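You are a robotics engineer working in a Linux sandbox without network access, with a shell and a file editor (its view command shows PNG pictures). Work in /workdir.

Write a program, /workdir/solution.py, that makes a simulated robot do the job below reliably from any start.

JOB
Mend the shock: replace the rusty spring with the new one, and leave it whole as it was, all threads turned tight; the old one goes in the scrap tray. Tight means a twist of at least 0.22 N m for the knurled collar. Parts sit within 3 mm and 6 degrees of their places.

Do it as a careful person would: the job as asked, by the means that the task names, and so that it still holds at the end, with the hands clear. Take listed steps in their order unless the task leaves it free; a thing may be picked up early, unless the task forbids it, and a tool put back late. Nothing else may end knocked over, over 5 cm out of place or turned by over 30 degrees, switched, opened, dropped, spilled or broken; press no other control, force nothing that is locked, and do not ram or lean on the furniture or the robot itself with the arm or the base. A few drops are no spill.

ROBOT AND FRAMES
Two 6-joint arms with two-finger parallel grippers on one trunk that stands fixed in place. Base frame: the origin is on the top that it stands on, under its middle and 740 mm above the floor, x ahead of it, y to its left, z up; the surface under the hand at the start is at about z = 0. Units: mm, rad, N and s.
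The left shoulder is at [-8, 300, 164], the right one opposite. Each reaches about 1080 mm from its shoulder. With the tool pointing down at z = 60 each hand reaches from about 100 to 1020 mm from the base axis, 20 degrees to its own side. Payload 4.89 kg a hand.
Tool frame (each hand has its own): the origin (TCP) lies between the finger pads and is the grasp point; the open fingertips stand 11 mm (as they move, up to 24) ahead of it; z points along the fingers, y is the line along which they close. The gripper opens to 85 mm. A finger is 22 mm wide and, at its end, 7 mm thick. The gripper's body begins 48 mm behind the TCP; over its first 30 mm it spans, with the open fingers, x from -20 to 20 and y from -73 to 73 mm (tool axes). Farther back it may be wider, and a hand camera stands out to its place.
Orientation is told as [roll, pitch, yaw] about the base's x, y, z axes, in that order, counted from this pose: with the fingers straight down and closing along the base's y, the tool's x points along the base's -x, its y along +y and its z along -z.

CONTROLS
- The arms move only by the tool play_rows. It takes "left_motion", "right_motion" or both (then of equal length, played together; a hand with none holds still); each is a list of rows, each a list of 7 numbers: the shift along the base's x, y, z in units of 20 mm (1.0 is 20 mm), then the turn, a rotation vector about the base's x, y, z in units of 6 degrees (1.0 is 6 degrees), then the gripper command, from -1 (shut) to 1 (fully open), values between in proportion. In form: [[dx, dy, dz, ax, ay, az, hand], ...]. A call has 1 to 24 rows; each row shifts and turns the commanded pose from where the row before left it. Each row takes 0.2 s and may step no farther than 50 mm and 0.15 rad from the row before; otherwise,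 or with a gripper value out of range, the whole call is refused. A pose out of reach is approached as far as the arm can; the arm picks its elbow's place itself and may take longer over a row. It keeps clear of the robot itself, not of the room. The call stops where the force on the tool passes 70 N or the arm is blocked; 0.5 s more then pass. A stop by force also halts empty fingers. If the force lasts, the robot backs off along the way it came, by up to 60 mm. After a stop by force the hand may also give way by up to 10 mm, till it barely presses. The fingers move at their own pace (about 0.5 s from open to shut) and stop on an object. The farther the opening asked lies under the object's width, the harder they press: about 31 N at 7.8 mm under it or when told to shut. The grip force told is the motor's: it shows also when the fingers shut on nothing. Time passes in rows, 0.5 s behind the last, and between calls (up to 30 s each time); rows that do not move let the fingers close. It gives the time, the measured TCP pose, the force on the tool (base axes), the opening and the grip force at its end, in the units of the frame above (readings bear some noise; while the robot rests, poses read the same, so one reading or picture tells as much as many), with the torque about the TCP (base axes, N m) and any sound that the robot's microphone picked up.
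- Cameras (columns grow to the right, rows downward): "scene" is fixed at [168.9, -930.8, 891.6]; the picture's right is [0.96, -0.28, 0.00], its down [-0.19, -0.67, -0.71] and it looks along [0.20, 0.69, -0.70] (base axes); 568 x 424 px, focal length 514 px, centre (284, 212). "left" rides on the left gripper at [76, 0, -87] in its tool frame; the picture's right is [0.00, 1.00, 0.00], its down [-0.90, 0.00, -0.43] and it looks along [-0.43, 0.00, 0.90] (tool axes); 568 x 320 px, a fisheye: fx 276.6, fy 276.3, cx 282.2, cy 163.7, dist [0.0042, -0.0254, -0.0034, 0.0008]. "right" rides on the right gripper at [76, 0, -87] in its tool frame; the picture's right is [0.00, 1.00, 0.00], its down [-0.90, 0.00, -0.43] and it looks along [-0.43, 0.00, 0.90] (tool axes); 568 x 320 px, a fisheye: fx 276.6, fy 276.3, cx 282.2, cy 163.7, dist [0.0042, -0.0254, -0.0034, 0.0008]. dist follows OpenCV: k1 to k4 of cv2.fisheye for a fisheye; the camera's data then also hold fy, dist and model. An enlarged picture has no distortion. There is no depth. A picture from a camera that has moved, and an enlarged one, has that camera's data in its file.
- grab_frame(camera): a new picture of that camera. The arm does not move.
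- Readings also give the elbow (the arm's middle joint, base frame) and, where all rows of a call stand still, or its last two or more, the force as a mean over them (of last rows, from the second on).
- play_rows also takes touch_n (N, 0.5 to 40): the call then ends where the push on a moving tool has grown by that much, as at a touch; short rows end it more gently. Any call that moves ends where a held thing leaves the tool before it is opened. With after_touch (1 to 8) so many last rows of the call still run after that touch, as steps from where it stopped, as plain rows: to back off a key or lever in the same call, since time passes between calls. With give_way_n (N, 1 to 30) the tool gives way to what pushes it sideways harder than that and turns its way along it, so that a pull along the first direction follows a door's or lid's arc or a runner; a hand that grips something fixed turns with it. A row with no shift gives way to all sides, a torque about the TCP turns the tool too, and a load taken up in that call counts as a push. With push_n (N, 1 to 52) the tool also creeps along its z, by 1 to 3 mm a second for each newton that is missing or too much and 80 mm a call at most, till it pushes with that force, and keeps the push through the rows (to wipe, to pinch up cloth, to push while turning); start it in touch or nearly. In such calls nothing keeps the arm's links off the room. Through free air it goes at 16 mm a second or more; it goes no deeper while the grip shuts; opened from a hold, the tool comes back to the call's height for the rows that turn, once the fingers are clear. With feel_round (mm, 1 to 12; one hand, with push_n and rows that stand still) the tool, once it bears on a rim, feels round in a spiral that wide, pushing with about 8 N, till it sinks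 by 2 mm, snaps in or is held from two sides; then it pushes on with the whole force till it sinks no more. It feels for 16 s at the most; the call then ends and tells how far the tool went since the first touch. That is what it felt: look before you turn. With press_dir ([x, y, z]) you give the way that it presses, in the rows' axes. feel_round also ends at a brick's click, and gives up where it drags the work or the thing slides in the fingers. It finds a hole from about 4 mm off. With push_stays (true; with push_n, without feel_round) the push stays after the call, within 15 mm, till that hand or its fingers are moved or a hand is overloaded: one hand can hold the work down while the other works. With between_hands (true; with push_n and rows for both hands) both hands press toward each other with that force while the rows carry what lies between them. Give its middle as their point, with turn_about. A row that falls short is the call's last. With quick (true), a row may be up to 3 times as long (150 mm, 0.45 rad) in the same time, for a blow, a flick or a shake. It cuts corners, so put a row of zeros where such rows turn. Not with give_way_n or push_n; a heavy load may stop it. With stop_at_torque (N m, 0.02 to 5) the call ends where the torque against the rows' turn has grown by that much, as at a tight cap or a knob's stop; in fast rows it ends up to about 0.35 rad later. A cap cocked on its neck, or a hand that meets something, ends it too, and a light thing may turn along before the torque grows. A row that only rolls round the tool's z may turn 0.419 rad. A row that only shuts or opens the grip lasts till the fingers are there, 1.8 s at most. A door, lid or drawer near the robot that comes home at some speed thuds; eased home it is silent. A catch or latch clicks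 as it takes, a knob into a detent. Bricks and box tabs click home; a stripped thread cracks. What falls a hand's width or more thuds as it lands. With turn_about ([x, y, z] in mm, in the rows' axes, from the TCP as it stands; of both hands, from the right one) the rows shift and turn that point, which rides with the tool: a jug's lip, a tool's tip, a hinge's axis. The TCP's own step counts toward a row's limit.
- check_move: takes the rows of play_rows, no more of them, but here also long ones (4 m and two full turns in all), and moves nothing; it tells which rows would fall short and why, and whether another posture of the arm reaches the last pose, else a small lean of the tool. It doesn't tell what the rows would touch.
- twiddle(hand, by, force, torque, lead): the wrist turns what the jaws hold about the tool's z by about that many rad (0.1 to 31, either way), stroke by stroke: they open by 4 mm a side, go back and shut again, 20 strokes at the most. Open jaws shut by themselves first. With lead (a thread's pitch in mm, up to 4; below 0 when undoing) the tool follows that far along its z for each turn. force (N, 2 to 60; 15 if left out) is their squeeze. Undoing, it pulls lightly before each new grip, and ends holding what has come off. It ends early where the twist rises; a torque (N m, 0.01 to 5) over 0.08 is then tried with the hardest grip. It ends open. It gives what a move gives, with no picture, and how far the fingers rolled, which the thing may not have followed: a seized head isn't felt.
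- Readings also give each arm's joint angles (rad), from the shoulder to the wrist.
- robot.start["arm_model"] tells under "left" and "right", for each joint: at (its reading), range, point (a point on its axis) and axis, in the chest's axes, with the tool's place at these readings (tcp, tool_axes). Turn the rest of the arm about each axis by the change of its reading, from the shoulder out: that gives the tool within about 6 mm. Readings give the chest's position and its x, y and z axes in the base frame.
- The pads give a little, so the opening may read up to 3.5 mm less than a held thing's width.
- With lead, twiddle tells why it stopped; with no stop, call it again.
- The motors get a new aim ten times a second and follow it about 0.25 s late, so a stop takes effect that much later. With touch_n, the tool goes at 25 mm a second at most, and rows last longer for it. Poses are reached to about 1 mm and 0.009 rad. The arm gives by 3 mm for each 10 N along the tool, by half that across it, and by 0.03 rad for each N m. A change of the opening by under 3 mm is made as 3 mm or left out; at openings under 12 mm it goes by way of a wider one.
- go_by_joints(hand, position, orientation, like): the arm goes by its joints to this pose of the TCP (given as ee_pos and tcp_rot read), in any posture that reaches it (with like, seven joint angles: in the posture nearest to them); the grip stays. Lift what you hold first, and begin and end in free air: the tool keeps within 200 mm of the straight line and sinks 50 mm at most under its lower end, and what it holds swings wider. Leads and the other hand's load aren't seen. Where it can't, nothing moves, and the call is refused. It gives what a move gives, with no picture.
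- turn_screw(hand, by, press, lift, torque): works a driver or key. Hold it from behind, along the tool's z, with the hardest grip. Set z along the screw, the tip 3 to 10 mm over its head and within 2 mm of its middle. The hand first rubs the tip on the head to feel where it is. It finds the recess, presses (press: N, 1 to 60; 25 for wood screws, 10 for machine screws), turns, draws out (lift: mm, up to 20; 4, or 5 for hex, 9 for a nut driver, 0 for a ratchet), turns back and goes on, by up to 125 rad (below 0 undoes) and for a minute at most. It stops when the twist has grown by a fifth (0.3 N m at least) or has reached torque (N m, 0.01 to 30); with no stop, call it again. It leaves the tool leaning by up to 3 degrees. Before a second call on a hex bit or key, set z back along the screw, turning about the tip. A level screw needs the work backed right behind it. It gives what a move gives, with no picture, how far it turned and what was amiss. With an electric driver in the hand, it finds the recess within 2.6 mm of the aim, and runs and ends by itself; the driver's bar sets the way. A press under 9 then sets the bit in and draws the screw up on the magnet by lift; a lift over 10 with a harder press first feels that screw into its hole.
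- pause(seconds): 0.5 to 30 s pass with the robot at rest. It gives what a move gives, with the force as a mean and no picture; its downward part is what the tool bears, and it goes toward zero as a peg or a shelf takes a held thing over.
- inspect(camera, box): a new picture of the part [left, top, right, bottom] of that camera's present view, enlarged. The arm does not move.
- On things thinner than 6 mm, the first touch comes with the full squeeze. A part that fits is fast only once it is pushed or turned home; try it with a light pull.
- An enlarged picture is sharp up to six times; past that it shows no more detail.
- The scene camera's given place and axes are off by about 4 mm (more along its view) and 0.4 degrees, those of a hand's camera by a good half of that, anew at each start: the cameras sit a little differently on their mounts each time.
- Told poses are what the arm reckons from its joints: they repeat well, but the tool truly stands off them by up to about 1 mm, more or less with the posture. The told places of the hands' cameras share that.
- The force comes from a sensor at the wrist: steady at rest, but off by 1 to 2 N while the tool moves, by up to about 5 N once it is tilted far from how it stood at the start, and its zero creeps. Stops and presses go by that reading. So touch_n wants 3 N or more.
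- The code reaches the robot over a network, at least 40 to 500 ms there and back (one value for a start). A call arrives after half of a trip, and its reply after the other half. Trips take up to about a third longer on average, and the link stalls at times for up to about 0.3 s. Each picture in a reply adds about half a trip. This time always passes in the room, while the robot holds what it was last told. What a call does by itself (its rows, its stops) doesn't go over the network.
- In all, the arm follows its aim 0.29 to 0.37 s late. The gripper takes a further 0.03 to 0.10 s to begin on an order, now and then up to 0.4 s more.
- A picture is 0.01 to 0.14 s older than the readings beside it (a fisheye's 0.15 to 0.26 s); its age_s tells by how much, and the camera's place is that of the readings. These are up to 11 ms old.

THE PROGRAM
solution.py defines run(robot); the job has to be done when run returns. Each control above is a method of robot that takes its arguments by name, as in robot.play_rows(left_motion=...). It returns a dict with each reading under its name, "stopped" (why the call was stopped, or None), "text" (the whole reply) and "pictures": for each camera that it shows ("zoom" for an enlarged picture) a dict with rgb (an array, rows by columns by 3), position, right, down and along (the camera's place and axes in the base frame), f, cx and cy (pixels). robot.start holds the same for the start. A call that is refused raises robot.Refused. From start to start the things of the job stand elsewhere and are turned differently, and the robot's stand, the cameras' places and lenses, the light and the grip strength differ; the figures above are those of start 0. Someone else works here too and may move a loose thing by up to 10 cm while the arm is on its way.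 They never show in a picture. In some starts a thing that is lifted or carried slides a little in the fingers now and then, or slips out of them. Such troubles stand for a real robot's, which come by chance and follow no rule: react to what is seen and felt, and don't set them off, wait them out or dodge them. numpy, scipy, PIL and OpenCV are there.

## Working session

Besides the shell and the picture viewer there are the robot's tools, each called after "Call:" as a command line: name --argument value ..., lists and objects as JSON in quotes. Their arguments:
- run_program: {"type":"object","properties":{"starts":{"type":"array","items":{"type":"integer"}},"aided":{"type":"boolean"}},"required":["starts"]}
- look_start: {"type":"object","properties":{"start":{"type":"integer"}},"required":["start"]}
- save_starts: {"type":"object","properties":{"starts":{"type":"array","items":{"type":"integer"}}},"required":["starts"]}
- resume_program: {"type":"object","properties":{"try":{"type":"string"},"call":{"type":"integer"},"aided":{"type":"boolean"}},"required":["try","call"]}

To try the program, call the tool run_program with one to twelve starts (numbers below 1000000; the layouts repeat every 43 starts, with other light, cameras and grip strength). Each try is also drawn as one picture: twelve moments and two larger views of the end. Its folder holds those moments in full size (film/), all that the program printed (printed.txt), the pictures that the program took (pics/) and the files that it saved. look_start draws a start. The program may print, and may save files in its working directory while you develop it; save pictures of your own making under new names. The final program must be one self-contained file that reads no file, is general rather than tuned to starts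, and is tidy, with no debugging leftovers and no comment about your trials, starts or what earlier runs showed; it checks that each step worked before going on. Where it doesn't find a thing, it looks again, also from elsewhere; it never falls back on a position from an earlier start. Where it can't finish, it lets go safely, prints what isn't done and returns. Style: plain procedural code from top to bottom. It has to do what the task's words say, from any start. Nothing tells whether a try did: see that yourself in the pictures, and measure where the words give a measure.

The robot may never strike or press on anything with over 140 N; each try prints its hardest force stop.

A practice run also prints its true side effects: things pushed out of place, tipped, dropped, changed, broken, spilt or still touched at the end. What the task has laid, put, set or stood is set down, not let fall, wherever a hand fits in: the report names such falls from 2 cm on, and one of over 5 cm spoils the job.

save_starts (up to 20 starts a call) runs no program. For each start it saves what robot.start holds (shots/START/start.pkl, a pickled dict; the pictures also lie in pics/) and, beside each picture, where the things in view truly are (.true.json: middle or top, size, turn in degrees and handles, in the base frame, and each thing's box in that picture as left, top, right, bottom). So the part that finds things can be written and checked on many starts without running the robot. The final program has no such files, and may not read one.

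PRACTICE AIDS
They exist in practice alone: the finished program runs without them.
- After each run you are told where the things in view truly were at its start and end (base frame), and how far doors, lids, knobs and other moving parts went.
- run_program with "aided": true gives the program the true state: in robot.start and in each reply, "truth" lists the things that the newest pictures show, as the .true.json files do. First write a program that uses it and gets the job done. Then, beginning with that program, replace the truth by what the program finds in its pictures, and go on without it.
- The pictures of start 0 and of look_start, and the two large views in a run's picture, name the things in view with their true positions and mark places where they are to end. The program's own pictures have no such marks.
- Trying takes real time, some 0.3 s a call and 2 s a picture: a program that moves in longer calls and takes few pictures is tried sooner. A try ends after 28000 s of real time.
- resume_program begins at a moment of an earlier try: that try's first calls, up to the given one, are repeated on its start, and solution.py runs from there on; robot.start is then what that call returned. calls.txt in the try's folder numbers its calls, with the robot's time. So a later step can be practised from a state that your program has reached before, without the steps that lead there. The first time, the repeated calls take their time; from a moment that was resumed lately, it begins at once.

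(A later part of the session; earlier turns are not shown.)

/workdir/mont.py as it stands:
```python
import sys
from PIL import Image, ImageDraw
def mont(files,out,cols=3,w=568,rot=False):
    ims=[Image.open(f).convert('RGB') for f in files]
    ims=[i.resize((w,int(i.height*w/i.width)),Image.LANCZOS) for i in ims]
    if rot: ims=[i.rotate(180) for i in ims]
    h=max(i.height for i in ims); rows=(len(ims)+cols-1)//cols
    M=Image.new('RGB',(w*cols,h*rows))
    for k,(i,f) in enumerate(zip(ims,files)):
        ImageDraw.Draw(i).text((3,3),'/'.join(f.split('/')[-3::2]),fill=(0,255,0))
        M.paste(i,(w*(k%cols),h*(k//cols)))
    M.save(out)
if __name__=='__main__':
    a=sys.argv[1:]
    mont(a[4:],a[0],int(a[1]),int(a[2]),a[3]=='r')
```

View /workdir/runs/018_start2/film.png

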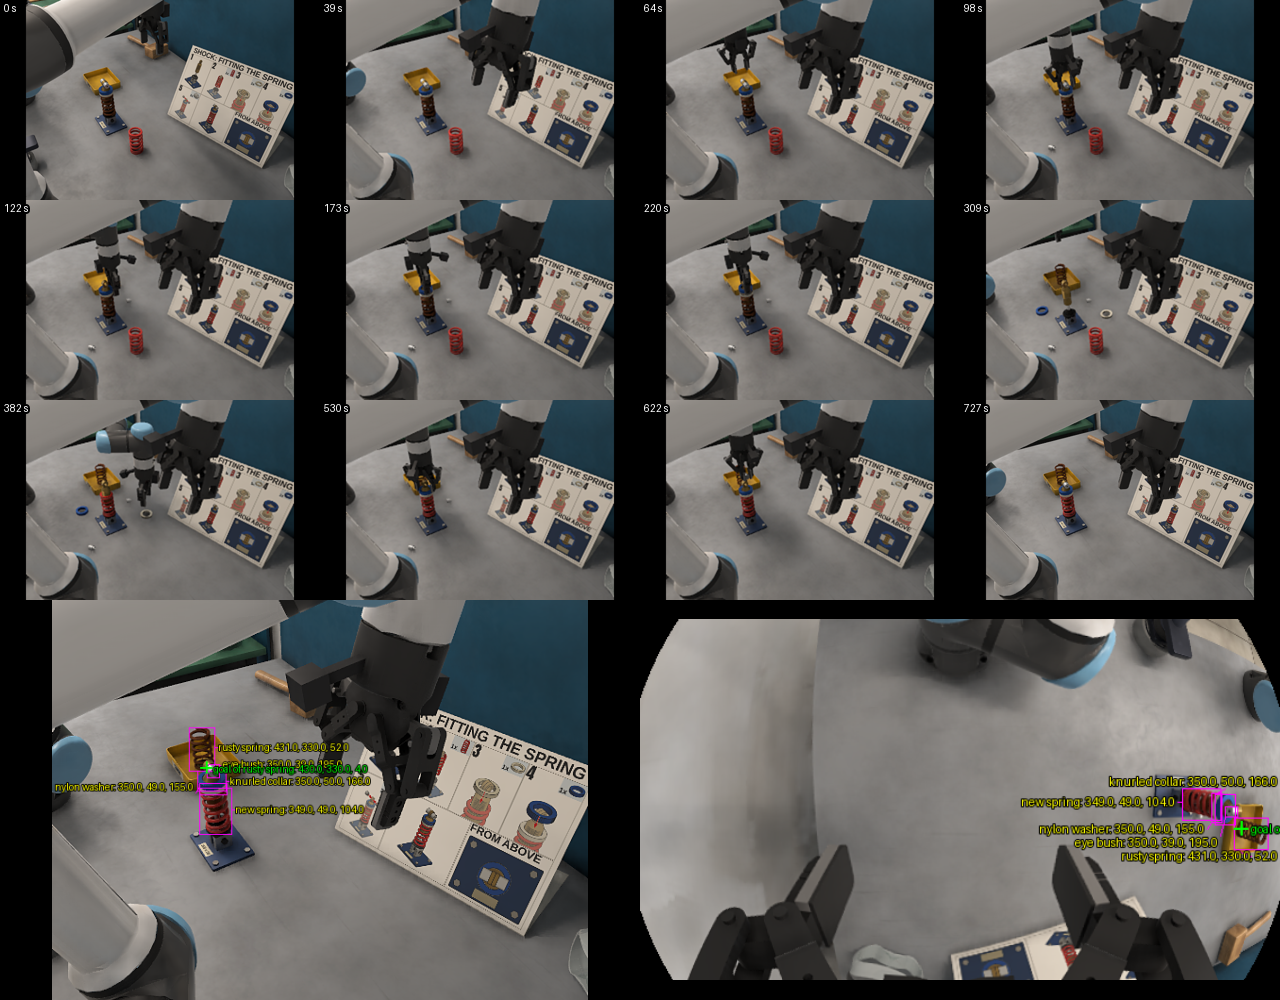

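```bash
cd /workdir && L=$(find runs/018* -name log.txt); awk '/STEP unscrew/,/STEP lift off/' $L | cut -c1-220; ls runs/018_start2/pics | tr '\n' ' '
```

```text
STEP unscrew the collar call 79
  #80 117.8 l [465.2, 137.7, 72.1] [-0.002, -0.002, -0.26] F [-0.2, 0.3, -0.6] Tz -0.03 w 64.4 0.1 
  #81 120.2 l [465.3, 137.7, 71.9] [-0.004, -0.002, 2.96] F [-0.2, 0.0, -0.2] Tz 0.0 w 64.4 0.0 
  #82 121.9 l [388.1, 72.1, 154.3] [-0.023, 0.001, 3.004] F [2.9, -1.9, 0.7] Tz 0.1 w 64.8 1.6 stopped in row 5 (left hand): the force on the tool passed its limit at 70 N (the readings are from after the stop); the comm
PRINT Trying to unscrew the collar: the left hand was stopped: stopped in row 5 (left hand): the force on the tool passed its limit at 70 N (the readings are from after the stop); the commanded pose is now the measured o
  #83 123.1 l [388.6, 72.1, 169.4] [-0.023, 0.016, 2.997] F [1.2, -0.2, 0.4] Tz 0.02 w 64.4 0.1 stopped in row 3 (left hand): the force on the tool passed its limit at 70 N (the readings are from after the stop); the com
PRINT While making safe: the left hand was stopped: stopped in row 3 (left hand): the force on the tool passed its limit at 70 N (the readings are from after the stop); the commanded pose is now the measured one.
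  #84 124.8 l [388.6, 71.7, 254.6] [-0.023, 0.014, 2.995] F [0.0, 0.4, -0.3] Tz -0.03 w 64.4 0.0 
  #85 126.0 l [350.4, 48.8, 254.2] [0.002, -0.003, 2.963] F [0.0, 0.4, 0.1] Tz -0.02 w 64.4 0.1 
  #86 127.0 l [349.5, 49.0, 221.7] [0.002, -0.005, 2.963] F [-0.3, 0.2, 0.0] Tz -0.03 w 64.4 0.0 
  #87 128.0 l [349.9, 48.8, 196.7] [0.002, -0.003, 2.963] F [-0.2, 0.2, 0.2] Tz 0.0 w 64.4 0.2 
  #88 128.9 l [349.8, 48.9, 196.6] [0.004, -0.003, 2.963] F [-0.2, 0.2, 0.2] Tz -0.01 w 64.4 0.0 
  #89 129.9 l [349.9, 48.9, 197.6] [-0.005, 0.0, 2.964] F [-0.1, 0.4, 0.2] Tz -0.04 w 64.4 0.0 
  #90 132.1 l [349.2, 49.3, 183.7] [-0.005, 0.0, 2.964] F [0.0, 0.1, 0.1] Tz -0.01 w 64.4 0.0 
  #91 133.0 l [349.1, 49.4, 183.7] [-0.005, 0.0, 2.964] F [-0.1, 0.1, 0.2] Tz -0.01 w 64.4 0.0 
  #92 134.9 l [349.3, 50.0, 183.9] [-0.009, -0.004, 2.965] F [-2.4, 2.3, 0.1] Tz -0.07 w 50.7 27.8 
  #93 138.5 l [350.0, 50.1, 185.3] [0.0, -0.002, 2.081] F [2.3, 2.7, 0.7] Tz -0.07 w 48.5 28.4 
  #94 140.0 l [350.0, 50.1, 185.3] [0.0, -0.002, 2.086] F [-0.1, 0.0, -0.1] Tz -0.02 w 63.6 0.0 
  #95 143.6 l [349.3, 49.3, 185.0] [-0.006, -0.005, 2.964] F [-0.1, 0.0, -0.3] Tz -0.02 w 63.6 0.0 
  #96 144.6 l [349.3, 49.3, 185.1] [-0.004, -0.005, 2.965] F [0.0, 0.1, -0.1] Tz -0.02 w 63.6 0.0 
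  #97 146.5 l [349.6, 49.9, 185.3] [-0.006, -0.005, 2.965] F [0.2, -0.2, -0.3] Tz -0.03 w 50.7 29.0 
  #98 150.0 l [349.5, 50.3, 186.5] [-0.005, -0.003, 2.082] F [1.4, 2.6, 0.4] Tz -0.04 w 50.7 29.0 
  #99 151.2 l [348.9, 49.4, 186.4] [-0.005, -0.004, 2.084] F [0.2, 0.4, -0.1] Tz -0.02 w 64.0 0.0 
  #100 154.8 l [349.5, 49.9, 186.2] [-0.004, -0.005, 2.967] F [0.1, 0.2, 0.0] Tz 0.0 w 64.0 0.0 
  #101 155.7 l [349.5, 49.9, 186.3] [-0.002, -0.005, 2.967] F [0.2, 0.3, 0.0] Tz -0.01 w 64.0 0.1 
  #102 156.7 l [349.8, 48.6, 186.4] [0.0, 0.002, 2.96] F [-0.1, 0.4, 0.2] Tz 0.0 w 64.0 0.1 
  #103 157.7 l [349.8, 48.5, 186.2] [0.0, 0.0, 2.962] F [-0.1, 0.2, 0.2] Tz -0.01 w 64.0 0.0 
  #104 158.6 l [349.7, 50.0, 186.2] [0.0, 0.0, 2.962] F [-0.3, 0.0, -0.1] Tz -0.02 w 64.0 0.1 
  #105 160.5 l [349.6, 50.0, 186.5] [-0.002, 0.002, 2.967] F [-0.6, 0.5, 2.6] Tz 0.0 w 50.0 28.7 
  #106 164.1 l [350.1, 49.7, 187.9] [-0.002, 0.002, 2.086] F [3.8, -2.2, -0.3] Tz -0.06 w 48.5 25.3 
  #107 165.7 l [350.1, 49.7, 187.9] [0.0, 0.002, 2.091] F [0.0, 0.1, -0.3] Tz -0.03 w 63.6 0.1 
  #108 169.2 l [349.2, 50.2, 186.8] [-0.007, 0.0, 2.969] F [-0.2, 0.4, -0.1] Tz -0.03 w 64.0 0.1 
  #109 170.2 l [349.2, 50.2, 186.9] [-0.007, 0.0, 2.969] F [-0.4, 0.5, -0.3] Tz -0.03 w 64.0 0.0 
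  #110 171.2 l [349.5, 48.9, 187.7] [0.002, 0.003, 2.963] F [0.0, 0.3, -0.2] Tz -0.02 w 64.0 0.0 
  #111 173.0 l [349.7, 49.8, 187.9] [0.0, 0.003, 2.963] F [1.3, 3.4, 0.0] Tz -0.07 w 50.7 28.0 
  #112 176.6 l [349.9, 49.9, 189.1] [0.002, -0.003, 2.075] F [1.5, 2.7, 0.2] Tz -0.06 w 50.7 28.8 
  #113 177.8 l [349.1, 49.3, 189.1] [0.002, -0.003, 2.077] F [-0.6, 0.1, -0.4] Tz -0.03 w 64.0 0.1 
  #114 181.3 l [349.2, 49.1, 188.7] [-0.002, 0.0, 2.967] F [-0.1, 0.0, -0.4] Tz -0.02 w 64.0 0.1 
  #115 182.3 l [349.3, 49.2, 188.7] [0.0, 0.0, 2.967] F [-0.2, 0.2, -0.5] Tz -0.02 w 64.0 0.0 
  #116 184.2 l [350.0, 49.8, 189.2] [-0.002, 0.0, 2.969] F [1.1, 2.7, 0.2] Tz 0.0 w 49.6 28.5 
  #117 187.8 l [349.5, 50.3, 190.4] [0.004, 0.004, 2.084] F [-0.1, 5.4, 1.3] Tz -0.04 w 48.5 25.8 
  #118 189.4 l [349.5, 50.3, 190.3] [0.003, 0.003, 2.088] F [0.2, 0.2, 0.1] Tz -0.01 w 63.6 0.1 
  #119 193.2 l [349.8, 49.3, 190.1] [0.003, -0.001, 2.964] F [-0.5, 0.2, 0.1] Tz -0.02 w 64.0 0.0 
  #120 194.2 l [349.8, 49.3, 190.0] [0.001, -0.001, 2.964] F [-0.4, 0.2, 0.0] Tz -0.02 w 64.0 0.0 
  #121 196.0 l [349.8, 50.0, 190.3] [-0.002, 0.0, 2.965] F [1.3, 3.3, 0.1] Tz -0.05 w 50.7 28.2 
  #122 199.6 l [349.9, 49.9, 191.7] [0.0, -0.002, 2.072] F [1.1, 3.9, 0.0] Tz -0.06 w 50.7 28.2 
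  #123 200.8 l [349.9, 49.9, 191.7] [0.0, -0.003, 2.08] F [3.1, 2.3, -10.2] Tz -0.06 w 50.7 28.6 
  #124 201.7 l [349.9, 49.9, 191.7] [0.0, -0.003, 2.08] F [1.1, 4.2, -0.1] Tz -0.06 w 50.7 27.9 
  #125 202.9 l [349.4, 49.4, 191.7] [0.007, 0.002, 2.08] F [-0.2, 0.6, -0.3] Tz -0.02 w 64.0 0.1 
  #126 206.5 l [349.2, 49.3, 191.4] [0.0, 0.0, 2.965] F [-0.3, 0.5, -0.2] Tz -0.01 w 64.0 0.0 
  #127 207.4 l [349.2, 49.3, 191.4] [0.0, 0.0, 2.967] F [0.0, 0.3, 0.1] Tz -0.02 w 64.0 0.0 
  #128 209.3 l [349.6, 49.9, 191.8] [-0.002, 0.002, 2.967] F [1.2, 3.1, -0.1] Tz 0.01 w 49.6 28.5 
  #129 212.9 l [349.5, 50.7, 192.8] [-0.002, 0.0, 2.08] F [-1.6, 5.3, 1.3] Tz -0.06 w 48.5 26.4 
  #130 214.0 l [349.5, 50.7, 192.9] [-0.002, 0.0, 2.084] F [0.9, 3.7, -9.1] Tz -0.06 w 48.5 25.9 
  #131 215.0 l [349.5, 50.7, 192.8] [-0.002, -0.002, 2.084] F [-1.2, 5.5, 1.1] Tz -0.05 w 48.5 25.6 
  #132 216.6 l [349.5, 50.7, 192.8] [-0.002, 0.0, 2.086] F [-0.4, -0.1, -0.1] Tz -0.01 w 63.6 0.0 
  #133 220.1 l [350.0, 49.0, 192.7] [-0.002, -0.002, 2.966] F [-0.2, 0.3, 0.2] Tz -0.03 w 64.0 0.0 
  #134 221.1 l [350.0, 49.0, 192.7] [-0.002, -0.002, 2.966] F [-0.4, 0.4, -0.1] Tz -0.02 w 64.0 0.1 
  #135 223.0 l [350.2, 49.9, 193.2] [-0.002, -0.002, 2.966] F [1.5, 3.0, -0.2] Tz -0.03 w 50.7 27.8 
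  #136 226.5 l [349.9, 49.6, 194.7] [0.002, 0.0, 2.079] F [0.1, 0.6, -0.2] Tz -0.02 w 50.7 28.3 
  #137 227.7 l [349.8, 49.6, 198.6] [0.002, 0.0, 2.079] F [-0.2, 0.5, -0.7] Tz -0.04 w 50.7 29.0 
  #138 229.1 l [349.7, 49.6, 210.6] [0.002, 0.0, 2.079] F [-0.1, 0.4, -0.6] Tz -0.03 w 50.7 28.7 
  #139 230.6 l [349.5, 49.9, 255.3] [0.002, 0.0, 2.08] F [-0.4, 0.4, -0.9] Tz -0.05 w 50.7 28.6 
  #140 inspect left
* check_hold collar inhand [0.1, 0.0, 18.1] ax [0.009, 0.002, -1.0] ph -60 world [349.5, 49.8, 237.2] [0.91] true [([349.0, 50.0, 237.0], 177.0, 0)] cpu 0.0
* free_spot collar [276.0, 180.0, 0.0] cpu 0.0
  #141 235.4 l [275.5, 179.9, 255.4] [0.007, 0.007, -0.519] F [-0.1, -0.1, -0.3] Tz -0.02 w 50.7 28.7 
  #142 237.3 l [274.8, 180.4, 46.7] [-0.002, -0.002, -0.519] F [-0.3, -0.1, -0.4] Tz -0.01 w 50.7 29.0 
  #143 240.1 l [275.4, 180.1, 29.7] [-0.002, -0.002, -0.52] F [-0.1, 0.2, 0.0] Tz -0.01 w 50.7 28.7 
  #144 242.2 l [275.6, 179.9, 24.5] [-0.002, -0.002, -0.52] F [0.0, 0.2, 0.5] Tz -0.02 w 50.7 29.4 stopped in row 7 (left hand): TOUCH
  #145 243.3 l [275.6, 179.9, 24.4] [-0.002, -0.002, -0.52] F [-0.3, 0.2, 0.3] Tz -0.02 w 64.0 0.1 
  #146 244.7 l [275.1, 180.2, 69.1] [-0.001, -0.002, -0.518] F [-0.6, 0.1, -0.6] Tz -0.01 w 64.0 0.1 
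STEP lift off the washer call 146
000_left.json 000_left.png 000_right.json 000_right.png 000_scene.json 000_scene.png 006_left.json 006_left.png 007_right.json 007_right.png 009_right.json 009_right.png 013_left.json 013_left.png 017_zoom.json 017_zoom.png 020_zoom.json 020_zoom.png 024_zoom.json 024_zoom.png 027_zoom.json 027_zoom.png 031_zoom.json 031_zoom.png 037_zoom.json 037_zoom.png 041_zoom.json 041_zoom.png 044_zoom.json 044_zoom.png 048_zoom.json 048_zoom.png 051_zoom.json 051_zoom.png 055_zoom.json 055_zoom.png 068_zoom.json 068_zoom.png 090_zoom.json 090_zoom.png 170_zoom.json 170_zoom.png 181_zoom.json 181_zoom.png 191_zoom.json 191_zoom.png 201_zoom.json 201_zoom.png 214_left.json 214_left.png 215_zoom.json 215_zoom.png 224_zoom.json 224_zoom.png 229_zoom.json 229_zoom.png 242_zoom.json 242_zoom.png 259_zoom.json 259_zoom.png 262_zoom.json 262_zoom.png 277_zoom.json 277_zoom.png 280_zoom.json 280_zoom.png 296_zoom.json 296_zoom.png 305_zoom.json 305_zoom.png 308_zoom.json 308_zoom.png 320_zoom.json 320_zoom.png 383_zoom.json 383_zoom.png 386_zoom.json 386_zoom.png 404_zoom.json 404_zoom.png 420_zoom.json 420_zoom.png 433_zoom.json 433_zoom.png 
```

```bash
cd /workdir && P=runs/018_start2/pics; python3 mont.py /tmp/m.png 4 400 r $P/386_zoom.png $P/404_zoom.png $P/420_zoom.png $P/433_zoom.png $P/191_zoom.png $P/201_zoom.png $P/215_zoom.png $P/224_zoom.png $P/259_zoom.png $P/262_zoom.png $P/181_zoom.png $P/383_zoom.png; L=$(find runs/018* -name log.txt); awk '/STEP push in the first/,/STEP squeeze/' $L | cut -c1-200
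```

```text
STEP push in the first bush call 337
  #338 556.7 l [231.8, -43.6, 255.1] [0.005, -0.002, -0.782] F [-0.3, 0.2, 0.4] Tz -0.02 w 74.7 0.1 
  #339 558.3 l [232.3, -43.9, 95.3] [0.003, 0.0, -0.782] F [-0.3, -0.2, 0.3] Tz -0.04 w 74.7 0.0 
  #340 inspect left
* fit_resting first bush [232.0, -42.8, 9.3] ax [-0.68, 0.734, 0.0] ph 132 0.50 [0.33, 0.36, 0.5, 0.56, 0.4, 0.44, 0.34, 0.35] true [([235.0, -44.0, 10.0], 45.0, 90), ([474.0, 133.0, 10.0], 75.0, 90)]
  #341 559.5 l [236.4, -46.2, 95.0] [0.004, -0.002, -0.819] F [-0.7, 0.0, 0.5] Tz -0.01 w 74.7 0.1 
  #342 560.5 l [236.3, -46.3, 73.5] [0.004, -0.002, -0.819] F [-0.7, -0.1, 0.7] Tz -0.04 w 74.7 0.0 
  #343 561.7 l [236.3, -46.3, 73.4] [0.004, -0.002, -0.827] F [-0.7, 0.0, 0.6] Tz -0.02 w 35.9 0.0 
  #344 562.6 l [236.7, -46.5, 48.5] [0.004, -0.002, -0.827] F [-0.2, -0.1, 0.7] Tz -0.03 w 35.9 0.1 
  #345 563.6 l [235.2, -46.7, 48.2] [-0.005, -0.003, -0.818] F [-0.3, 0.0, 0.3] Tz -0.02 w 35.9 0.1 
  #346 564.6 l [236.5, -46.7, 48.4] [-0.002, 0.002, -0.824] F [-0.1, 0.2, 0.6] Tz -0.03 w 35.9 0.0 
  #347 565.5 l [235.1, -46.9, 48.6] [-0.002, 0.002, -0.824] F [-0.2, 0.2, 0.2] Tz -0.02 w 35.9 0.0 
  #348 568.5 l [235.2, -46.9, 26.5] [-0.002, 0.002, -0.824] F [-0.1, -0.2, 0.6] Tz -0.03 w 35.9 0.1 
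  #349 569.5 l [235.2, -46.9, 26.5] [-0.002, 0.002, -0.824] F [-0.4, -0.2, 0.4] Tz -0.03 w 35.9 0.0 
  #350 570.5 l [235.2, -46.9, 26.5] [-0.002, 0.002, -0.824] F [-0.1, -0.2, 0.6] Tz -0.02 w 35.9 0.1 
  #351 571.4 l [236.6, -46.3, 26.5] [-0.002, 0.002, -0.824] F [-0.6, 0.0, 0.6] Tz -0.04 w 35.9 0.1 
  #352 572.4 l [236.3, -47.2, 26.3] [0.005, -0.002, -0.824] F [-0.7, 0.1, 0.2] Tz -0.04 w 35.9 0.0 
  #353 573.6 l [236.3, -47.2, 26.2] [0.005, -0.002, -0.824] F [-0.4, -0.2, 0.2] Tz -0.04 w 18.5 29.0 
  #354 574.7 l [236.1, -47.0, 46.1] [0.005, -0.002, -0.824] F [-0.1, 0.1, 0.0] Tz -0.04 w 18.5 28.8 
  #355 576.7 l [235.4, -46.7, 256.2] [0.005, -0.002, -0.824] F [-0.2, 0.4, -0.3] Tz -0.03 w 18.5 28.7 
  #356 581.1 l [348.9, 83.0, 256.9] [0.005, -0.009, 1.572] F [-0.4, -0.1, -0.2] Tz -0.02 w 18.5 28.7 
  #357 inspect left
* check_hold first bush inhand [6.8, 0.0, 17.4] ax [1.0, -0.0, -0.031] ph -9 world [348.8, 76.3, 239.5] [0.51, 0.49, 0.5, 0.43, 0.47] true [([349.0, 80.0, 240.0], -177.0, 91), ([474.0, 133.0, 10.0], 7
  #358 582.2 l [348.6, 82.5, 257.6] [0.002, -0.03, 1.572] F [0.1, 0.2, 0.1] Tz -0.02 w 18.5 28.6 
  #359 583.6 l [348.8, 82.8, 212.8] [0.002, -0.03, 1.572] F [0.0, 0.0, 0.9] Tz -0.03 w 18.5 28.6 
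  #360 584.6 l [349.4, 77.5, 212.6] [0.002, -0.03, 1.572] F [-0.2, 0.3, 0.2] Tz -0.02 w 18.5 28.7 
  #361 585.5 l [349.4, 77.6, 212.5] [0.002, -0.03, 1.572] F [0.0, 0.5, 0.2] Tz -0.02 w 18.5 28.8 
  #362 586.5 l [348.9, 79.0, 212.5] [0.002, -0.03, 1.572] F [0.1, 0.3, 0.2] Tz -0.02 w 18.5 28.8 
  #363 587.5 l [349.8, 78.5, 212.5] [0.002, -0.03, 1.572] F [-0.4, 0.6, 0.2] Tz -0.02 w 18.5 29.1 
  #364 590.7 l [349.6, 69.7, 212.0] [0.004, -0.037, 1.572] F [0.0, 0.7, 0.1] Tz -0.04 w 18.5 29.1 stopped in row 13 (left hand): TOUCH
  #365 592.3 l [349.7, 69.5, 212.2] [0.003, -0.044, 1.573] F [-0.5, 13.5, 2.2] Tz -0.08 w 18.5 29.2 
  #366 593.2 l [349.7, 69.7, 212.1] [0.004, -0.037, 1.573] F [0.1, 1.7, 0.2] Tz -0.04 w 18.5 28.4 
  #367 594.4 l [349.7, 69.7, 212.1] [0.004, -0.037, 1.573] F [0.0, 0.5, 0.3] Tz -0.04 w 35.9 0.1 heard: thud
  #368 595.8 l [349.4, 69.7, 257.1] [0.002, -0.037, 1.573] F [-0.2, 0.6, 0.0] Tz -0.04 w 35.9 0.1 
STEP push in the second bush call 368
  #369 597.2 l [349.5, 69.7, 257.0] [0.004, -0.037, 1.573] F [0.0, 0.3, -0.1] Tz -0.04 w 85.1 0.0 
  #370 600.7 l [471.5, 137.1, 254.2] [0.0, -0.002, -0.258] F [-0.7, 0.2, 0.1] Tz -0.04 w 85.1 0.0 
  #371 602.3 l [471.3, 136.3, 94.4] [0.0, -0.002, -0.257] F [-0.1, -0.3, 0.5] Tz -0.02 w 85.1 0.0 
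  #372 inspect left
* fit_resting second bush [470.8, 133.1, 9.3] ax [0.974, -0.225, 0.0] ph -13 0.90 [0.9, 0.26, 0.41, 0.54, 0.61] true [([386.0, 134.0, 10.0], -93.0, 90), ([474.0, 133.0, 10.0], 75.0, 90)] cpu 0.1
  #373 603.5 l [465.3, 134.8, 94.4] [0.0, -0.004, -0.225] F [-0.1, 0.2, 0.2] Tz 0.0 w 85.1 0.2 
  #374 604.5 l [465.5, 135.2, 73.0] [0.0, -0.002, -0.224] F [-0.2, -0.4, 0.6] Tz 0.0 w 85.1 0.1 
  #375 605.9 l [465.4, 135.2, 72.8] [0.0, -0.002, -0.224] F [-0.2, -0.2, 0.6] Tz -0.01 w 36.3 0.0 
  #376 606.8 l [465.3, 134.9, 47.8] [0.0, -0.002, -0.224] F [0.2, 0.1, 0.8] Tz -0.04 w 36.3 0.1 
  #377 607.8 l [465.4, 134.9, 47.7] [0.0, -0.002, -0.224] F [0.0, 0.0, 0.5] Tz -0.03 w 36.3 0.1 
  #378 608.8 l [464.9, 134.3, 48.8] [0.0, -0.002, -0.224] F [0.0, -0.1, 0.4] Tz -0.02 w 36.3 0.1 
  #379 611.7 l [465.3, 134.0, 26.7] [0.0, -0.002, -0.224] F [-0.2, 0.2, 0.7] Tz -0.02 w 36.3 0.2 
  #380 612.7 l [465.3, 134.0, 26.7] [0.0, -0.002, -0.224] F [-0.4, 0.1, 0.6] Tz -0.02 w 36.3 0.1 
  #381 614.2 l [465.3, 134.0, 26.6] [0.0, -0.002, -0.224] F [-0.1, 0.4, 0.6] Tz -0.02 w 18.5 28.6 
  #382 615.4 l [465.0, 134.1, 46.6] [0.0, -0.002, -0.224] F [-0.5, 0.2, -0.2] Tz -0.04 w 18.5 28.7 
  #383 617.4 l [465.0, 134.3, 257.7] [0.0, -0.002, -0.224] F [-0.2, 0.3, 0.1] Tz -0.04 w 18.5 28.1 
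  #384 620.8 l [349.7, 15.6, 257.5] [0.001, 0.002, 1.571] F [0.1, 0.1, 0.0] Tz -0.04 w 18.5 28.8 
  #385 inspect left
* check_hold second bush inhand [-6.0, 0.0, 17.8] ax [-1.0, -0.003, -0.012] ph -180 world [349.7, 21.6, 239.7] [0.93] true [([386.0, 134.0, 10.0], -93.0, 90), ([350.0, 25.0, 240.0], -179.0, 89)] cpu 0
  #386 621.9 l [349.5, 15.5, 258.5] [0.001, 0.0, 1.569] F [-0.3, 0.2, 0.2] Tz -0.04 w 18.5 28.8 
  #387 623.2 l [349.6, 15.3, 213.4] [0.001, 0.0, 1.569] F [-0.2, -0.2, 0.5] Tz -0.01 w 18.5 28.4 
  #388 624.2 l [349.4, 20.3, 213.3] [0.001, 0.002, 1.569] F [-0.2, -0.4, 0.2] Tz -0.04 w 18.5 29.2 
  #389 627.5 l [349.9, 28.6, 212.9] [0.0, 0.011, 1.569] F [-0.7, -2.2, -0.7] Tz -0.02 w 18.5 28.4 stopped in row 13 (left hand): TOUCH
  #390 629.0 l [349.8, 28.9, 212.9] [0.002, 0.009, 1.568] F [0.9, -13.5, -3.7] Tz -0.04 w 18.5 29.0 
  #391 630.0 l [349.9, 28.6, 212.8] [0.004, 0.0, 1.569] F [0.2, -2.3, -2.4] Tz -0.03 w 18.5 28.8 
  #392 631.2 l [349.0, 29.1, 213.2] [0.004, 0.0, 1.569] F [-0.2, -0.3, 0.2] Tz -0.02 w 35.9 0.1 
  #393 632.6 l [348.8, 29.3, 258.4] [0.004, 0.0, 1.569] F [-0.3, -0.1, 0.2] Tz -0.06 w 35.9 0.1 
STEP squeeze the bushes home call 393
```

View /tmp/m.png

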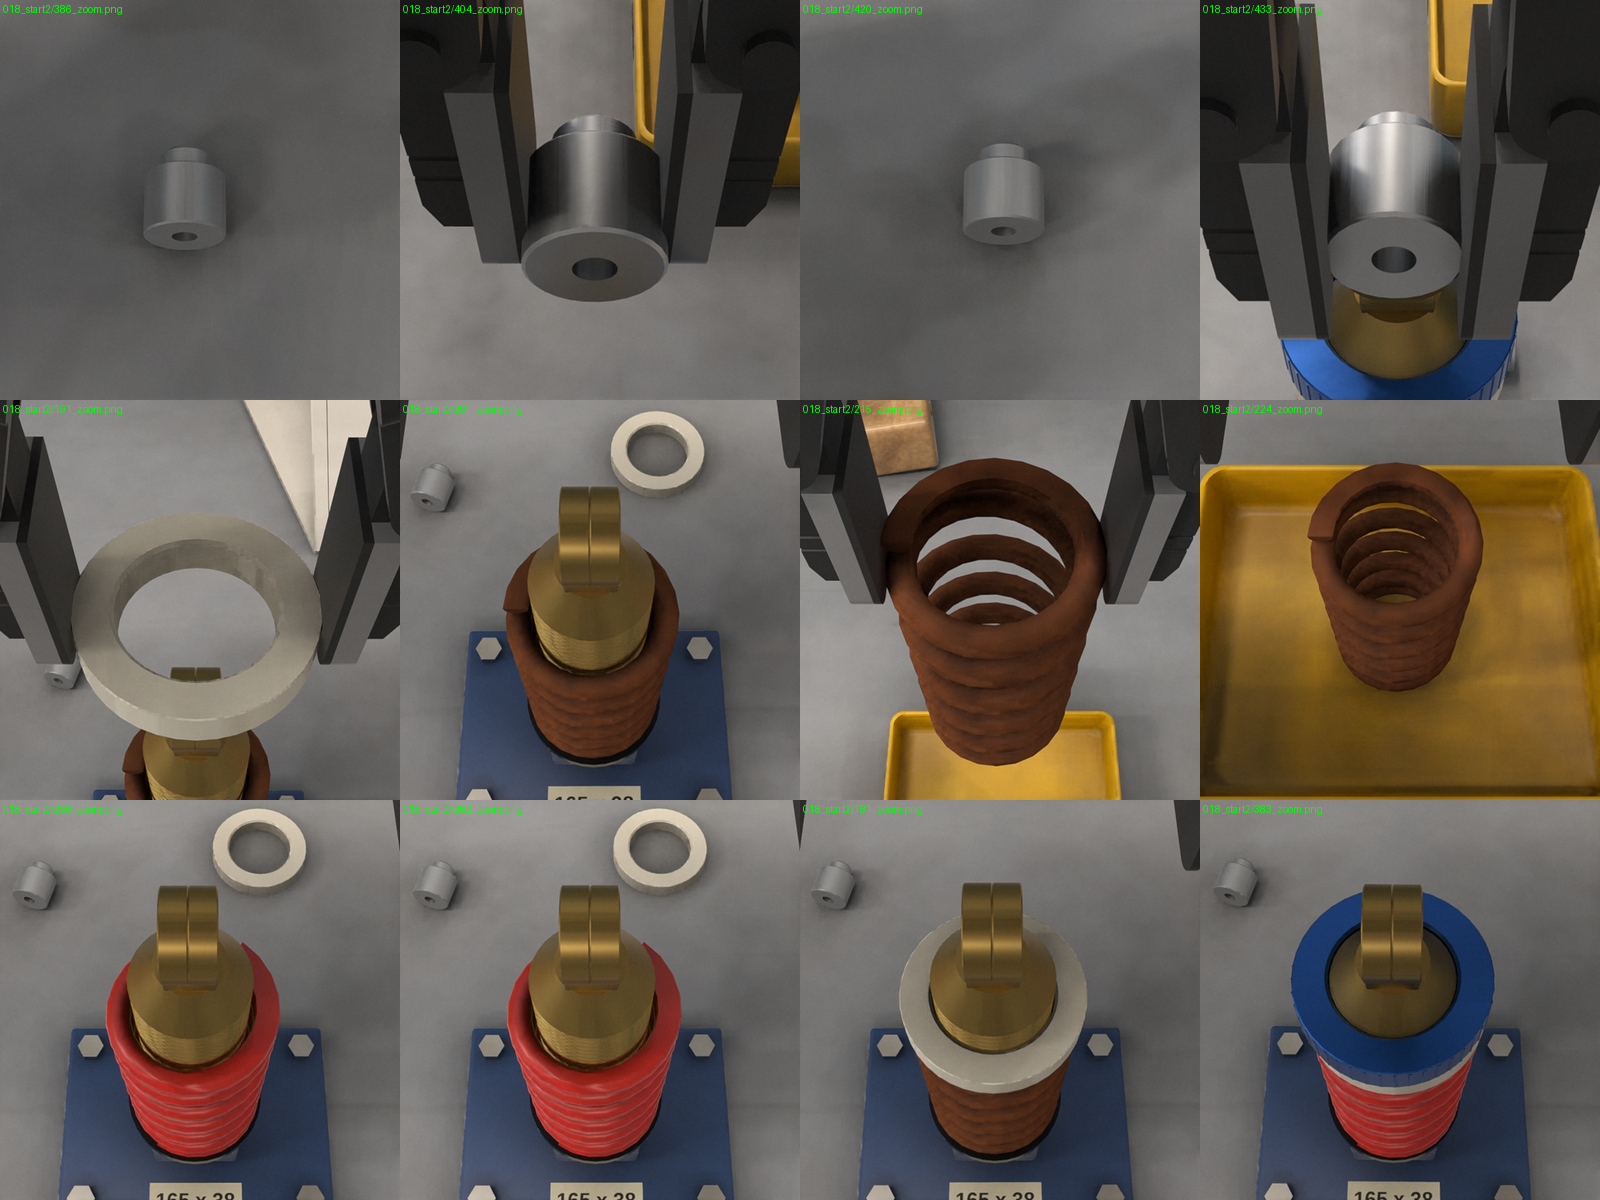

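```bash
cd /workdir && L=$(find runs/018* -name log.txt); awk '/STEP screw the collar/,/STEP push in the first/' $L | cut -c1-190; awk '/STEP fit the new/,/PRINT/' $L | cut -c1-170
```

```text
STEP screw the collar tight call 264
  #265 414.0 l [275.3, 180.3, 254.6] [0.002, 0.004, -0.527] F [0.1, -0.1, 0.1] Tz -0.02 w 64.0 0.0 
  #266 415.6 l [275.5, 180.2, 95.1] [0.0, 0.004, -0.527] F [-0.2, 0.0, 0.8] Tz -0.03 w 64.0 0.1 
  #267 inspect left
* fit_resting collar [275.4, 178.9, 5.7] ax [0.0, 0.0, 1.0] ph 0 0.94 [0.94] true [([276.0, 180.0, 6.0], 28.0, 0)] cpu 0.0
  #268 416.7 l [275.1, 179.1, 94.6] [0.0, 0.0, -0.527] F [0.1, 0.2, 0.6] Tz -0.02 w 64.0 0.1 
  #269 417.7 l [275.5, 179.1, 64.3] [0.0, 0.002, -0.527] F [-0.2, 0.1, 0.7] Tz -0.02 w 64.0 0.0 
  #270 418.6 l [275.4, 179.1, 39.3] [0.0, 0.002, -0.527] F [0.0, 0.3, 0.5] Tz -0.03 w 64.0 0.0 
  #271 421.0 l [275.3, 179.0, 23.1] [0.0, 0.002, -0.527] F [-0.1, 0.5, 0.7] Tz -0.04 w 64.0 0.1 
  #272 421.9 l [275.3, 179.0, 23.1] [0.0, 0.0, -0.527] F [0.0, 0.3, 0.6] Tz -0.03 w 64.0 0.0 
  #273 423.8 l [275.4, 179.0, 23.2] [0.0, 0.002, -0.525] F [0.0, 0.4, 0.8] Tz -0.03 w 50.7 28.9 
  #274 425.0 l [275.0, 179.2, 43.2] [0.0, 0.0, -0.527] F [-0.2, 0.2, -0.7] Tz -0.03 w 50.7 28.4 
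  #275 426.9 l [275.1, 178.9, 254.6] [0.0, 0.002, -0.525] F [-0.6, 0.5, -0.7] Tz -0.05 w 50.7 29.2 
  #276 431.5 l [349.4, 50.3, 255.0] [0.002, 0.002, 2.073] F [-0.6, 0.6, -0.3] Tz -0.04 w 50.7 27.9 
  #277 432.5 l [349.4, 50.0, 237.5] [0.002, 0.002, 2.072] F [-0.6, 0.2, 0.3] Tz -0.03 w 50.7 28.3 
  #278 inspect left
* check_hold collar inhand [-0.3, 0.0, 17.1] ax [0.006, -0.0, -1.0] ph 149 world [349.2, 50.3, 220.4] [0.92] true [([349.0, 51.0, 220.0], 177.0, 0)] cpu 0.0
  #279 433.6 l [349.5, 50.0, 237.6] [0.002, 0.002, 2.072] F [-0.8, 0.2, 0.3] Tz -0.04 w 50.7 28.0 
  #280 434.5 l [349.9, 48.5, 236.6] [0.002, 0.002, 2.08] F [-0.3, 0.4, 0.1] Tz -0.03 w 50.7 28.7 
  #281 438.1 l [350.2, 48.6, 197.6] [0.002, 0.002, 2.08] F [-0.4, 0.2, 0.4] Tz -0.02 w 50.7 28.3 
  #282 440.1 l [350.3, 49.2, 192.4] [0.0, 0.002, 2.08] F [0.0, 0.3, 1.0] Tz 0.0 w 50.7 29.0 stopped in row 7 (left hand): TOUCH
  #283 441.1 l [350.3, 49.2, 192.4] [0.0, 0.002, 2.08] F [0.9, 3.8, 3.5] Tz -0.01 w 50.7 28.4 
  #284 445.6 l [350.5, 49.7, 190.8] [-0.006, 0.0, 2.967] F [1.0, 2.9, 2.9] Tz 0.01 w 50.7 28.4 
  #285 446.8 l [350.5, 49.7, 190.9] [-0.004, 0.0, 2.965] F [2.4, 2.3, -4.6] Tz 0.0 w 50.7 29.0 
  #286 447.8 l [350.5, 49.7, 190.8] [-0.004, 0.0, 2.965] F [0.9, 3.5, 3.0] Tz -0.01 w 50.7 28.7 
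  #287 449.4 l [350.5, 49.7, 190.8] [-0.004, 0.0, 2.965] F [-0.1, 0.3, 0.4] Tz -0.03 w 64.8 0.0 
  #288 452.9 l [349.7, 49.4, 189.0] [0.0, -0.002, 2.077] F [-0.1, 0.4, 0.0] Tz -0.01 w 64.8 0.2 
  #289 453.9 l [349.7, 49.1, 191.0] [0.0, -0.002, 2.077] F [0.2, 0.2, 0.3] Tz -0.02 w 64.8 0.2 
  #290 455.8 l [350.2, 49.4, 191.5] [0.0, -0.002, 2.075] F [1.4, 4.0, 2.6] Tz -0.02 w 48.5 28.5 
  #291 459.4 l [350.3, 49.8, 190.4] [0.0, 0.0, 2.967] F [1.5, 3.1, 3.0] Tz -0.02 w 48.5 29.1 
  #292 460.9 l [350.3, 49.9, 190.3] [0.0, 0.0, 2.965] F [-0.5, 0.2, 0.4] Tz -0.04 w 63.6 0.0 
  #293 464.5 l [349.9, 49.2, 189.8] [-0.002, -0.002, 2.079] F [-0.4, 0.2, 0.2] Tz -0.04 w 63.6 0.1 
  #294 465.5 l [349.9, 49.2, 189.8] [-0.002, -0.002, 2.079] F [-0.2, 0.3, 0.1] Tz -0.04 w 63.6 0.1 
  #295 467.4 l [350.2, 49.3, 190.1] [-0.002, -0.002, 2.079] F [-0.3, 0.1, 0.4] Tz -0.04 w 50.7 29.1 
  #296 471.2 l [350.3, 49.8, 188.5] [-0.004, 0.002, 2.958] F [1.0, 3.4, 0.0] Tz 0.0 w 50.7 28.2 
  #297 472.4 l [349.9, 48.6, 188.4] [-0.004, 0.002, 2.965] F [-0.3, 0.5, 0.3] Tz -0.04 w 64.0 0.1 
  #298 475.9 l [349.9, 48.8, 188.0] [0.002, 0.0, 2.079] F [-0.1, 0.1, 0.5] Tz -0.02 w 64.0 0.1 
  #299 476.9 l [349.8, 48.8, 188.1] [0.002, 0.0, 2.077] F [-0.1, 0.1, 0.2] Tz -0.02 w 64.0 0.1 
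  #300 477.9 l [349.7, 49.0, 189.0] [0.002, 0.0, 2.077] F [-0.2, 0.1, 0.2] Tz -0.03 w 64.0 0.0 
  #301 479.7 l [350.1, 49.2, 189.4] [-0.004, 0.002, 2.082] F [2.6, -1.2, 1.9] Tz -0.02 w 50.0 28.5 
  #302 483.3 l [349.8, 49.7, 187.9] [-0.007, 0.0, 2.963] F [0.5, 0.6, 3.1] Tz -0.01 w 48.5 24.9 
  #303 484.5 l [349.4, 49.0, 187.1] [-0.007, 0.0, 2.962] F [0.1, 0.2, 0.2] Tz -0.04 w 64.0 0.2 
  #304 488.1 l [349.5, 49.1, 187.2] [-0.002, -0.002, 2.082] F [-0.1, 0.3, 0.5] Tz -0.04 w 64.0 0.1 
  #305 489.0 l [349.5, 49.0, 187.2] [-0.002, 0.0, 2.08] F [0.0, 0.2, 0.4] Tz -0.04 w 64.0 0.0 
  #306 490.9 l [350.1, 49.5, 187.3] [-0.005, 0.002, 2.08] F [3.0, -1.5, 0.0] Tz -0.03 w 50.7 28.8 
  #307 494.4 l [350.5, 49.7, 186.3] [-0.005, 0.005, 2.969] F [3.9, 0.8, 0.1] Tz 0.0 w 50.7 28.6 
  #308 495.6 l [349.1, 49.4, 186.3] [-0.005, 0.007, 2.967] F [-0.2, 0.3, 0.0] Tz -0.03 w 64.0 0.1 
  #309 499.2 l [349.2, 49.5, 186.1] [-0.005, -0.002, 2.08] F [-0.4, 0.1, 0.2] Tz -0.05 w 64.0 0.1 
  #310 500.2 l [349.3, 49.5, 186.1] [-0.005, -0.002, 2.079] F [-0.3, 0.2, 0.4] Tz -0.05 w 64.0 0.2 
  #311 502.0 l [349.8, 49.8, 186.2] [-0.007, -0.002, 2.079] F [1.6, 3.2, 0.2] Tz -0.05 w 50.0 28.1 
  #312 505.6 l [350.9, 49.7, 185.0] [-0.005, -0.002, 2.967] F [4.5, -0.3, 2.2] Tz -0.01 w 48.5 25.8 
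  #313 507.2 l [350.9, 49.7, 185.0] [-0.005, -0.002, 2.966] F [-0.1, 0.2, 0.2] Tz -0.03 w 63.6 0.0 
  #314 510.8 l [349.8, 49.3, 184.6] [-0.005, 0.0, 2.084] F [-0.2, 0.0, 0.2] Tz -0.04 w 64.0 0.1 
  #315 511.7 l [349.7, 49.3, 184.7] [-0.005, 0.002, 2.082] F [-0.3, -0.2, 0.0] Tz -0.04 w 64.0 0.0 
  #316 513.6 l [350.0, 49.5, 185.1] [-0.005, 0.002, 2.082] F [0.4, 0.7, 3.0] Tz -0.01 w 50.7 28.7 
  #317 516.6 l [350.2, 50.2, 184.4] [-0.005, 0.003, -2.217] F [1.6, 2.8, 3.4] Tz 0.01 w 50.7 28.4 
  #318 518.2 l [350.2, 50.3, 184.4] [-0.005, 0.004, -2.22] F [-0.5, 0.2, 0.2] Tz -0.02 w 64.0 0.1 
  #319 521.1 l [349.9, 49.4, 183.4] [0.0, 0.002, 2.079] F [0.0, 0.2, 0.4] Tz -0.03 w 64.0 0.1 
  #320 522.1 l [349.9, 49.4, 183.4] [0.0, 0.002, 2.079] F [-0.2, 0.4, 0.3] Tz -0.03 w 64.0 0.1 
  #321 523.1 l [349.9, 49.4, 183.4] [0.0, 0.002, 2.079] F [-0.1, 0.1, 0.2] Tz -0.03 w 64.0 0.0 
  #322 524.0 l [349.0, 49.1, 184.6] [-0.007, -0.002, 2.086] F [0.1, 0.2, 0.1] Tz -0.02 w 64.0 0.0 
  #323 525.0 l [349.1, 49.1, 184.5] [-0.005, 0.0, 2.084] F [0.2, -0.1, 0.4] Tz -0.02 w 64.0 0.1 
  #324 526.9 l [350.2, 49.6, 184.8] [-0.003, 0.0, 2.086] F [0.5, 3.5, 3.1] Tz -0.05 w 50.7 29.1 
  #325 530.4 l [349.1, 49.2, 184.3] [0.0, 0.001, 0.805] F [-0.8, -0.5, 0.8] Tz -0.17 w 50.3 28.0 stopped in row 15 (left hand): the torque grew by the amount asked; the commanded pose is now
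  #326 531.6 l [349.2, 49.2, 184.3] [0.0, 0.002, 0.822] F [-0.1, 0.3, 0.1] Tz -0.02 w 64.4 0.1 
  #327 532.8 l [349.2, 49.1, 184.2] [0.0, 0.002, 0.398] F [0.0, 0.4, 0.4] Tz -0.05 w 64.8 0.0 
  #328 533.8 l [350.3, 49.4, 184.5] [0.0, 0.002, 0.398] F [-0.3, 0.0, 0.2] Tz -0.03 w 64.8 0.1 
  #329 534.7 l [349.8, 49.1, 183.1] [0.0, 0.002, 0.389] F [-0.5, 0.2, 0.4] Tz -0.04 w 64.4 0.1 
  #330 535.7 l [349.5, 49.6, 183.0] [0.003, -0.004, 0.382] F [-0.3, 0.0, 0.2] Tz -0.02 w 64.4 0.0 
  #331 536.6 l [349.0, 48.5, 184.1] [0.003, -0.004, 0.382] F [-0.2, 0.4, 0.2] Tz -0.02 w 64.8 0.0 
  #332 550.3 l [349.1, 49.8, 184.4] [0.004, -0.003, 0.152] F [0.0, 0.1, 0.2] Tz -0.05 w 74.7 0.0 fingers rolled: 0.122 | strokes: 2 | stopped: the twist at the wrist rose to the torque asked
  #333 551.4 l [349.0, 49.7, 254.9] [0.004, -0.003, 0.152] F [-0.2, 0.1, 0.4] Tz -0.04 w 74.7 0.1 
  #334 552.4 l [349.5, 48.3, 255.0] [-0.004, 0.004, 0.152] F [-0.2, 0.0, 0.2] Tz -0.04 w 74.7 0.1 
  #335 553.4 l [350.0, 49.0, 255.1] [-0.004, 0.004, 0.152] F [-0.4, 0.2, 0.2] Tz -0.04 w 74.7 0.0 
  #336 554.5 l [350.0, 49.0, 255.1] [-0.003, 0.003, 0.007] F [-0.6, 0.3, 0.2] Tz -0.04 w 74.7 0.0 
  #337 inspect left
* look_on_shock collar [349.5, 49.3, 166.7] ax [0.028, -0.031, 0.999] ph 0 [0.8] true [([350.0, 50.0, 166.0], 166.0, 0)] cpu 0.1
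STEP push in the first bush call 337
STEP fit the new spring call 189
  #190 308.9 l [432.1, 330.1, 255.1] [0.0, 0.001, 0.001] F [-0.3, 0.2, -0.2] Tz -0.03 w 68.5 0.1 
  #191 312.1 l [370.4, -133.2, 255.0] [0.002, 0.0, -0.782] F [-0.5, 0.5, 0.1] Tz -0.03 w 68.5 0.1 
  #192 313.4 l [370.7, -133.0, 165.3] [0.0, -0.002, -0.782] F [-0.4, 0.0, 0.1] Tz -0.01 w 68.5 0.1 
  #193 inspect left
* fit_resting new spring [370.0, -132.2, 47.5] ax [0.0, 0.0, 1.0] ph -75 0.81 [0.81, 0.74, 0.85, 0.64, 0.79] true [([371.0, -132.0, 48.0], 128.0, 0)] cpu 0.5
  #194 315.0 l [370.7, -131.4, 164.6] [0.0, -0.004, -0.782] F [-0.4, 0.3, 0.2] Tz -0.01 w 68.5 0.2 
  #195 315.9 l [370.5, -131.6, 147.0] [0.0, -0.002, -0.782] F [-0.5, 0.2, 0.1] Tz -0.02 w 68.5 0.1 
  #196 316.9 l [370.7, -131.6, 121.6] [0.0, -0.002, -0.782] F [-0.2, 0.2, 0.0] Tz 0.0 w 68.5 0.0 
  #197 317.9 l [370.2, -132.4, 121.3] [0.0, -0.004, -0.782] F [0.0, 0.0, 0.5] Tz -0.01 w 68.5 0.1 
  #198 320.3 l [370.1, -132.4, 105.7] [0.0, -0.002, -0.782] F [-0.5, 0.4, 0.0] Tz -0.03 w 68.5 0.0 
  #199 321.2 l [370.1, -132.4, 105.7] [0.0, -0.002, -0.782] F [-0.6, 0.4, 0.1] Tz -0.04 w 68.5 0.0 
  #200 323.1 l [370.1, -132.2, 105.9] [0.002, -0.002, -0.782] F [-1.0, 1.3, 2.9] Tz -0.03 w 48.5 28.7 
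  #201 324.3 l [370.0, -131.9, 125.7] [0.002, -0.002, -0.782] F [-0.5, 0.4, -2.5] Tz -0.02 w 48.5 28.7 
  #202 326.3 l [369.9, -131.9, 330.0] [0.002, -0.002, -0.782] F [-0.3, 0.2, -2.5] Tz -0.02 w 48.5 28.6 
  #203 328.1 l [350.4, 49.1, 329.6] [0.0, 0.003, -0.501] F [-0.1, 0.3, -2.2] Tz -0.02 w 48.5 29.1 
  #204 329.1 l [350.2, 49.4, 319.5] [-0.002, 0.005, -0.499] F [-0.6, 0.2, -2.1] Tz 0.0 w 48.5 28.8 
  #205 inspect left
* check_hold new spring inhand [-0.3, -0.0, 57.5] ax [0.004, 0.001, -1.0] ph -164 world [350.2, 49.3, 262.0] [0.95] true [([350.0, 49.0, 261.0], 144.0, 0)] cpu 0.1
  #206 330.2 l [350.4, 49.2, 318.9] [-0.002, 0.005, -0.499] F [-0.4, 0.4, -2.5] Tz 0.0 w 48.5 28.9 
  #207 331.2 l [349.2, 49.9, 319.2] [-0.002, -0.003, -0.499] F [-0.2, 0.1, -2.2] Tz -0.03 w 48.5 28.1 
  #208 332.2 l [349.2, 49.9, 319.1] [-0.002, -0.003, -0.499] F [-0.5, 0.1, -2.4] Tz -0.02 w 48.5 28.9 
  #209 333.1 l [348.7, 48.9, 319.2] [0.007, 0.005, -0.499] F [-0.1, 0.1, -2.2] Tz -0.02 w 48.5 28.6 
  #210 338.7 l [349.5, 48.7, 247.2] [0.007, 0.005, -0.499] F [-0.1, 0.5, -2.2] Tz -0.01 w 48.5 28.7 
  #211 344.2 l [349.6, 49.3, 180.3] [0.007, 0.005, -0.499] F [0.0, 1.0, -2.5] Tz -0.03 w 48.5 28.5 stopped in row 24 (left hand): TOUCH
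  #212 345.5 l [349.3, 49.1, 179.3] [0.01, 0.005, -0.497] F [0.8, 3.5, -1.0] Tz -0.02 w 48.5 28.9 
  #213 346.5 l [349.4, 49.3, 182.3] [0.007, 0.005, -0.499] F [-0.1, 1.0, -2.5] Tz -0.02 w 48.5 28.8 
  #214 348.5 l [349.3, 49.3, 166.7] [0.007, 0.005, -0.499] F [0.0, 0.3, -1.6] Tz -0.04 w 48.5 29.3 
  #215 350.7 l [349.8, 49.1, 161.8] [0.007, 0.005, -0.499] F [-0.2, 0.5, -1.9] Tz -0.02 w 48.5 28.5 stopped in row 8 (left hand): TOUCH
  #216 351.9 l [349.8, 49.0, 161.9] [0.007, 0.005, -0.499] F [-0.2, 0.4, 0.7] Tz -0.02 w 68.8 0.1 
  #217 353.2 l [349.7, 49.5, 206.8] [0.007, 0.004, -0.499] F [-0.3, 0.1, -0.1] Tz -0.05 w 68.8 0.0 
  #218 354.4 l [349.3, 49.7, 254.9] [0.007, 0.004, -0.499] F [0.0, 0.3, -0.2] Tz -0.01 w 68.8 0.0 
  #219 355.6 l [349.2, 49.7, 255.2] [0.007, 0.005, 0.002] F [-0.1, 0.3, -0.1] Tz -0.03 w 68.8 0.0 
  #220 356.5 l [349.5, 48.5, 255.0] [0.009, 0.005, 0.0] F [-0.3, 0.5, 0.1] Tz -0.04 w 68.8 0.0 
  #221 inspect left
* look_on_shock new spring [348.4, 49.3, 108.8] ax [-0.001, -0.003, 1.0] ph -83 [0.55, 0.5, 0.53] true [([350.0, 50.0, 104.0], 144.0, 0)] cpu 0.3
PRINT Trying to fit the new spring: the new spring is not seen on its seat.
```

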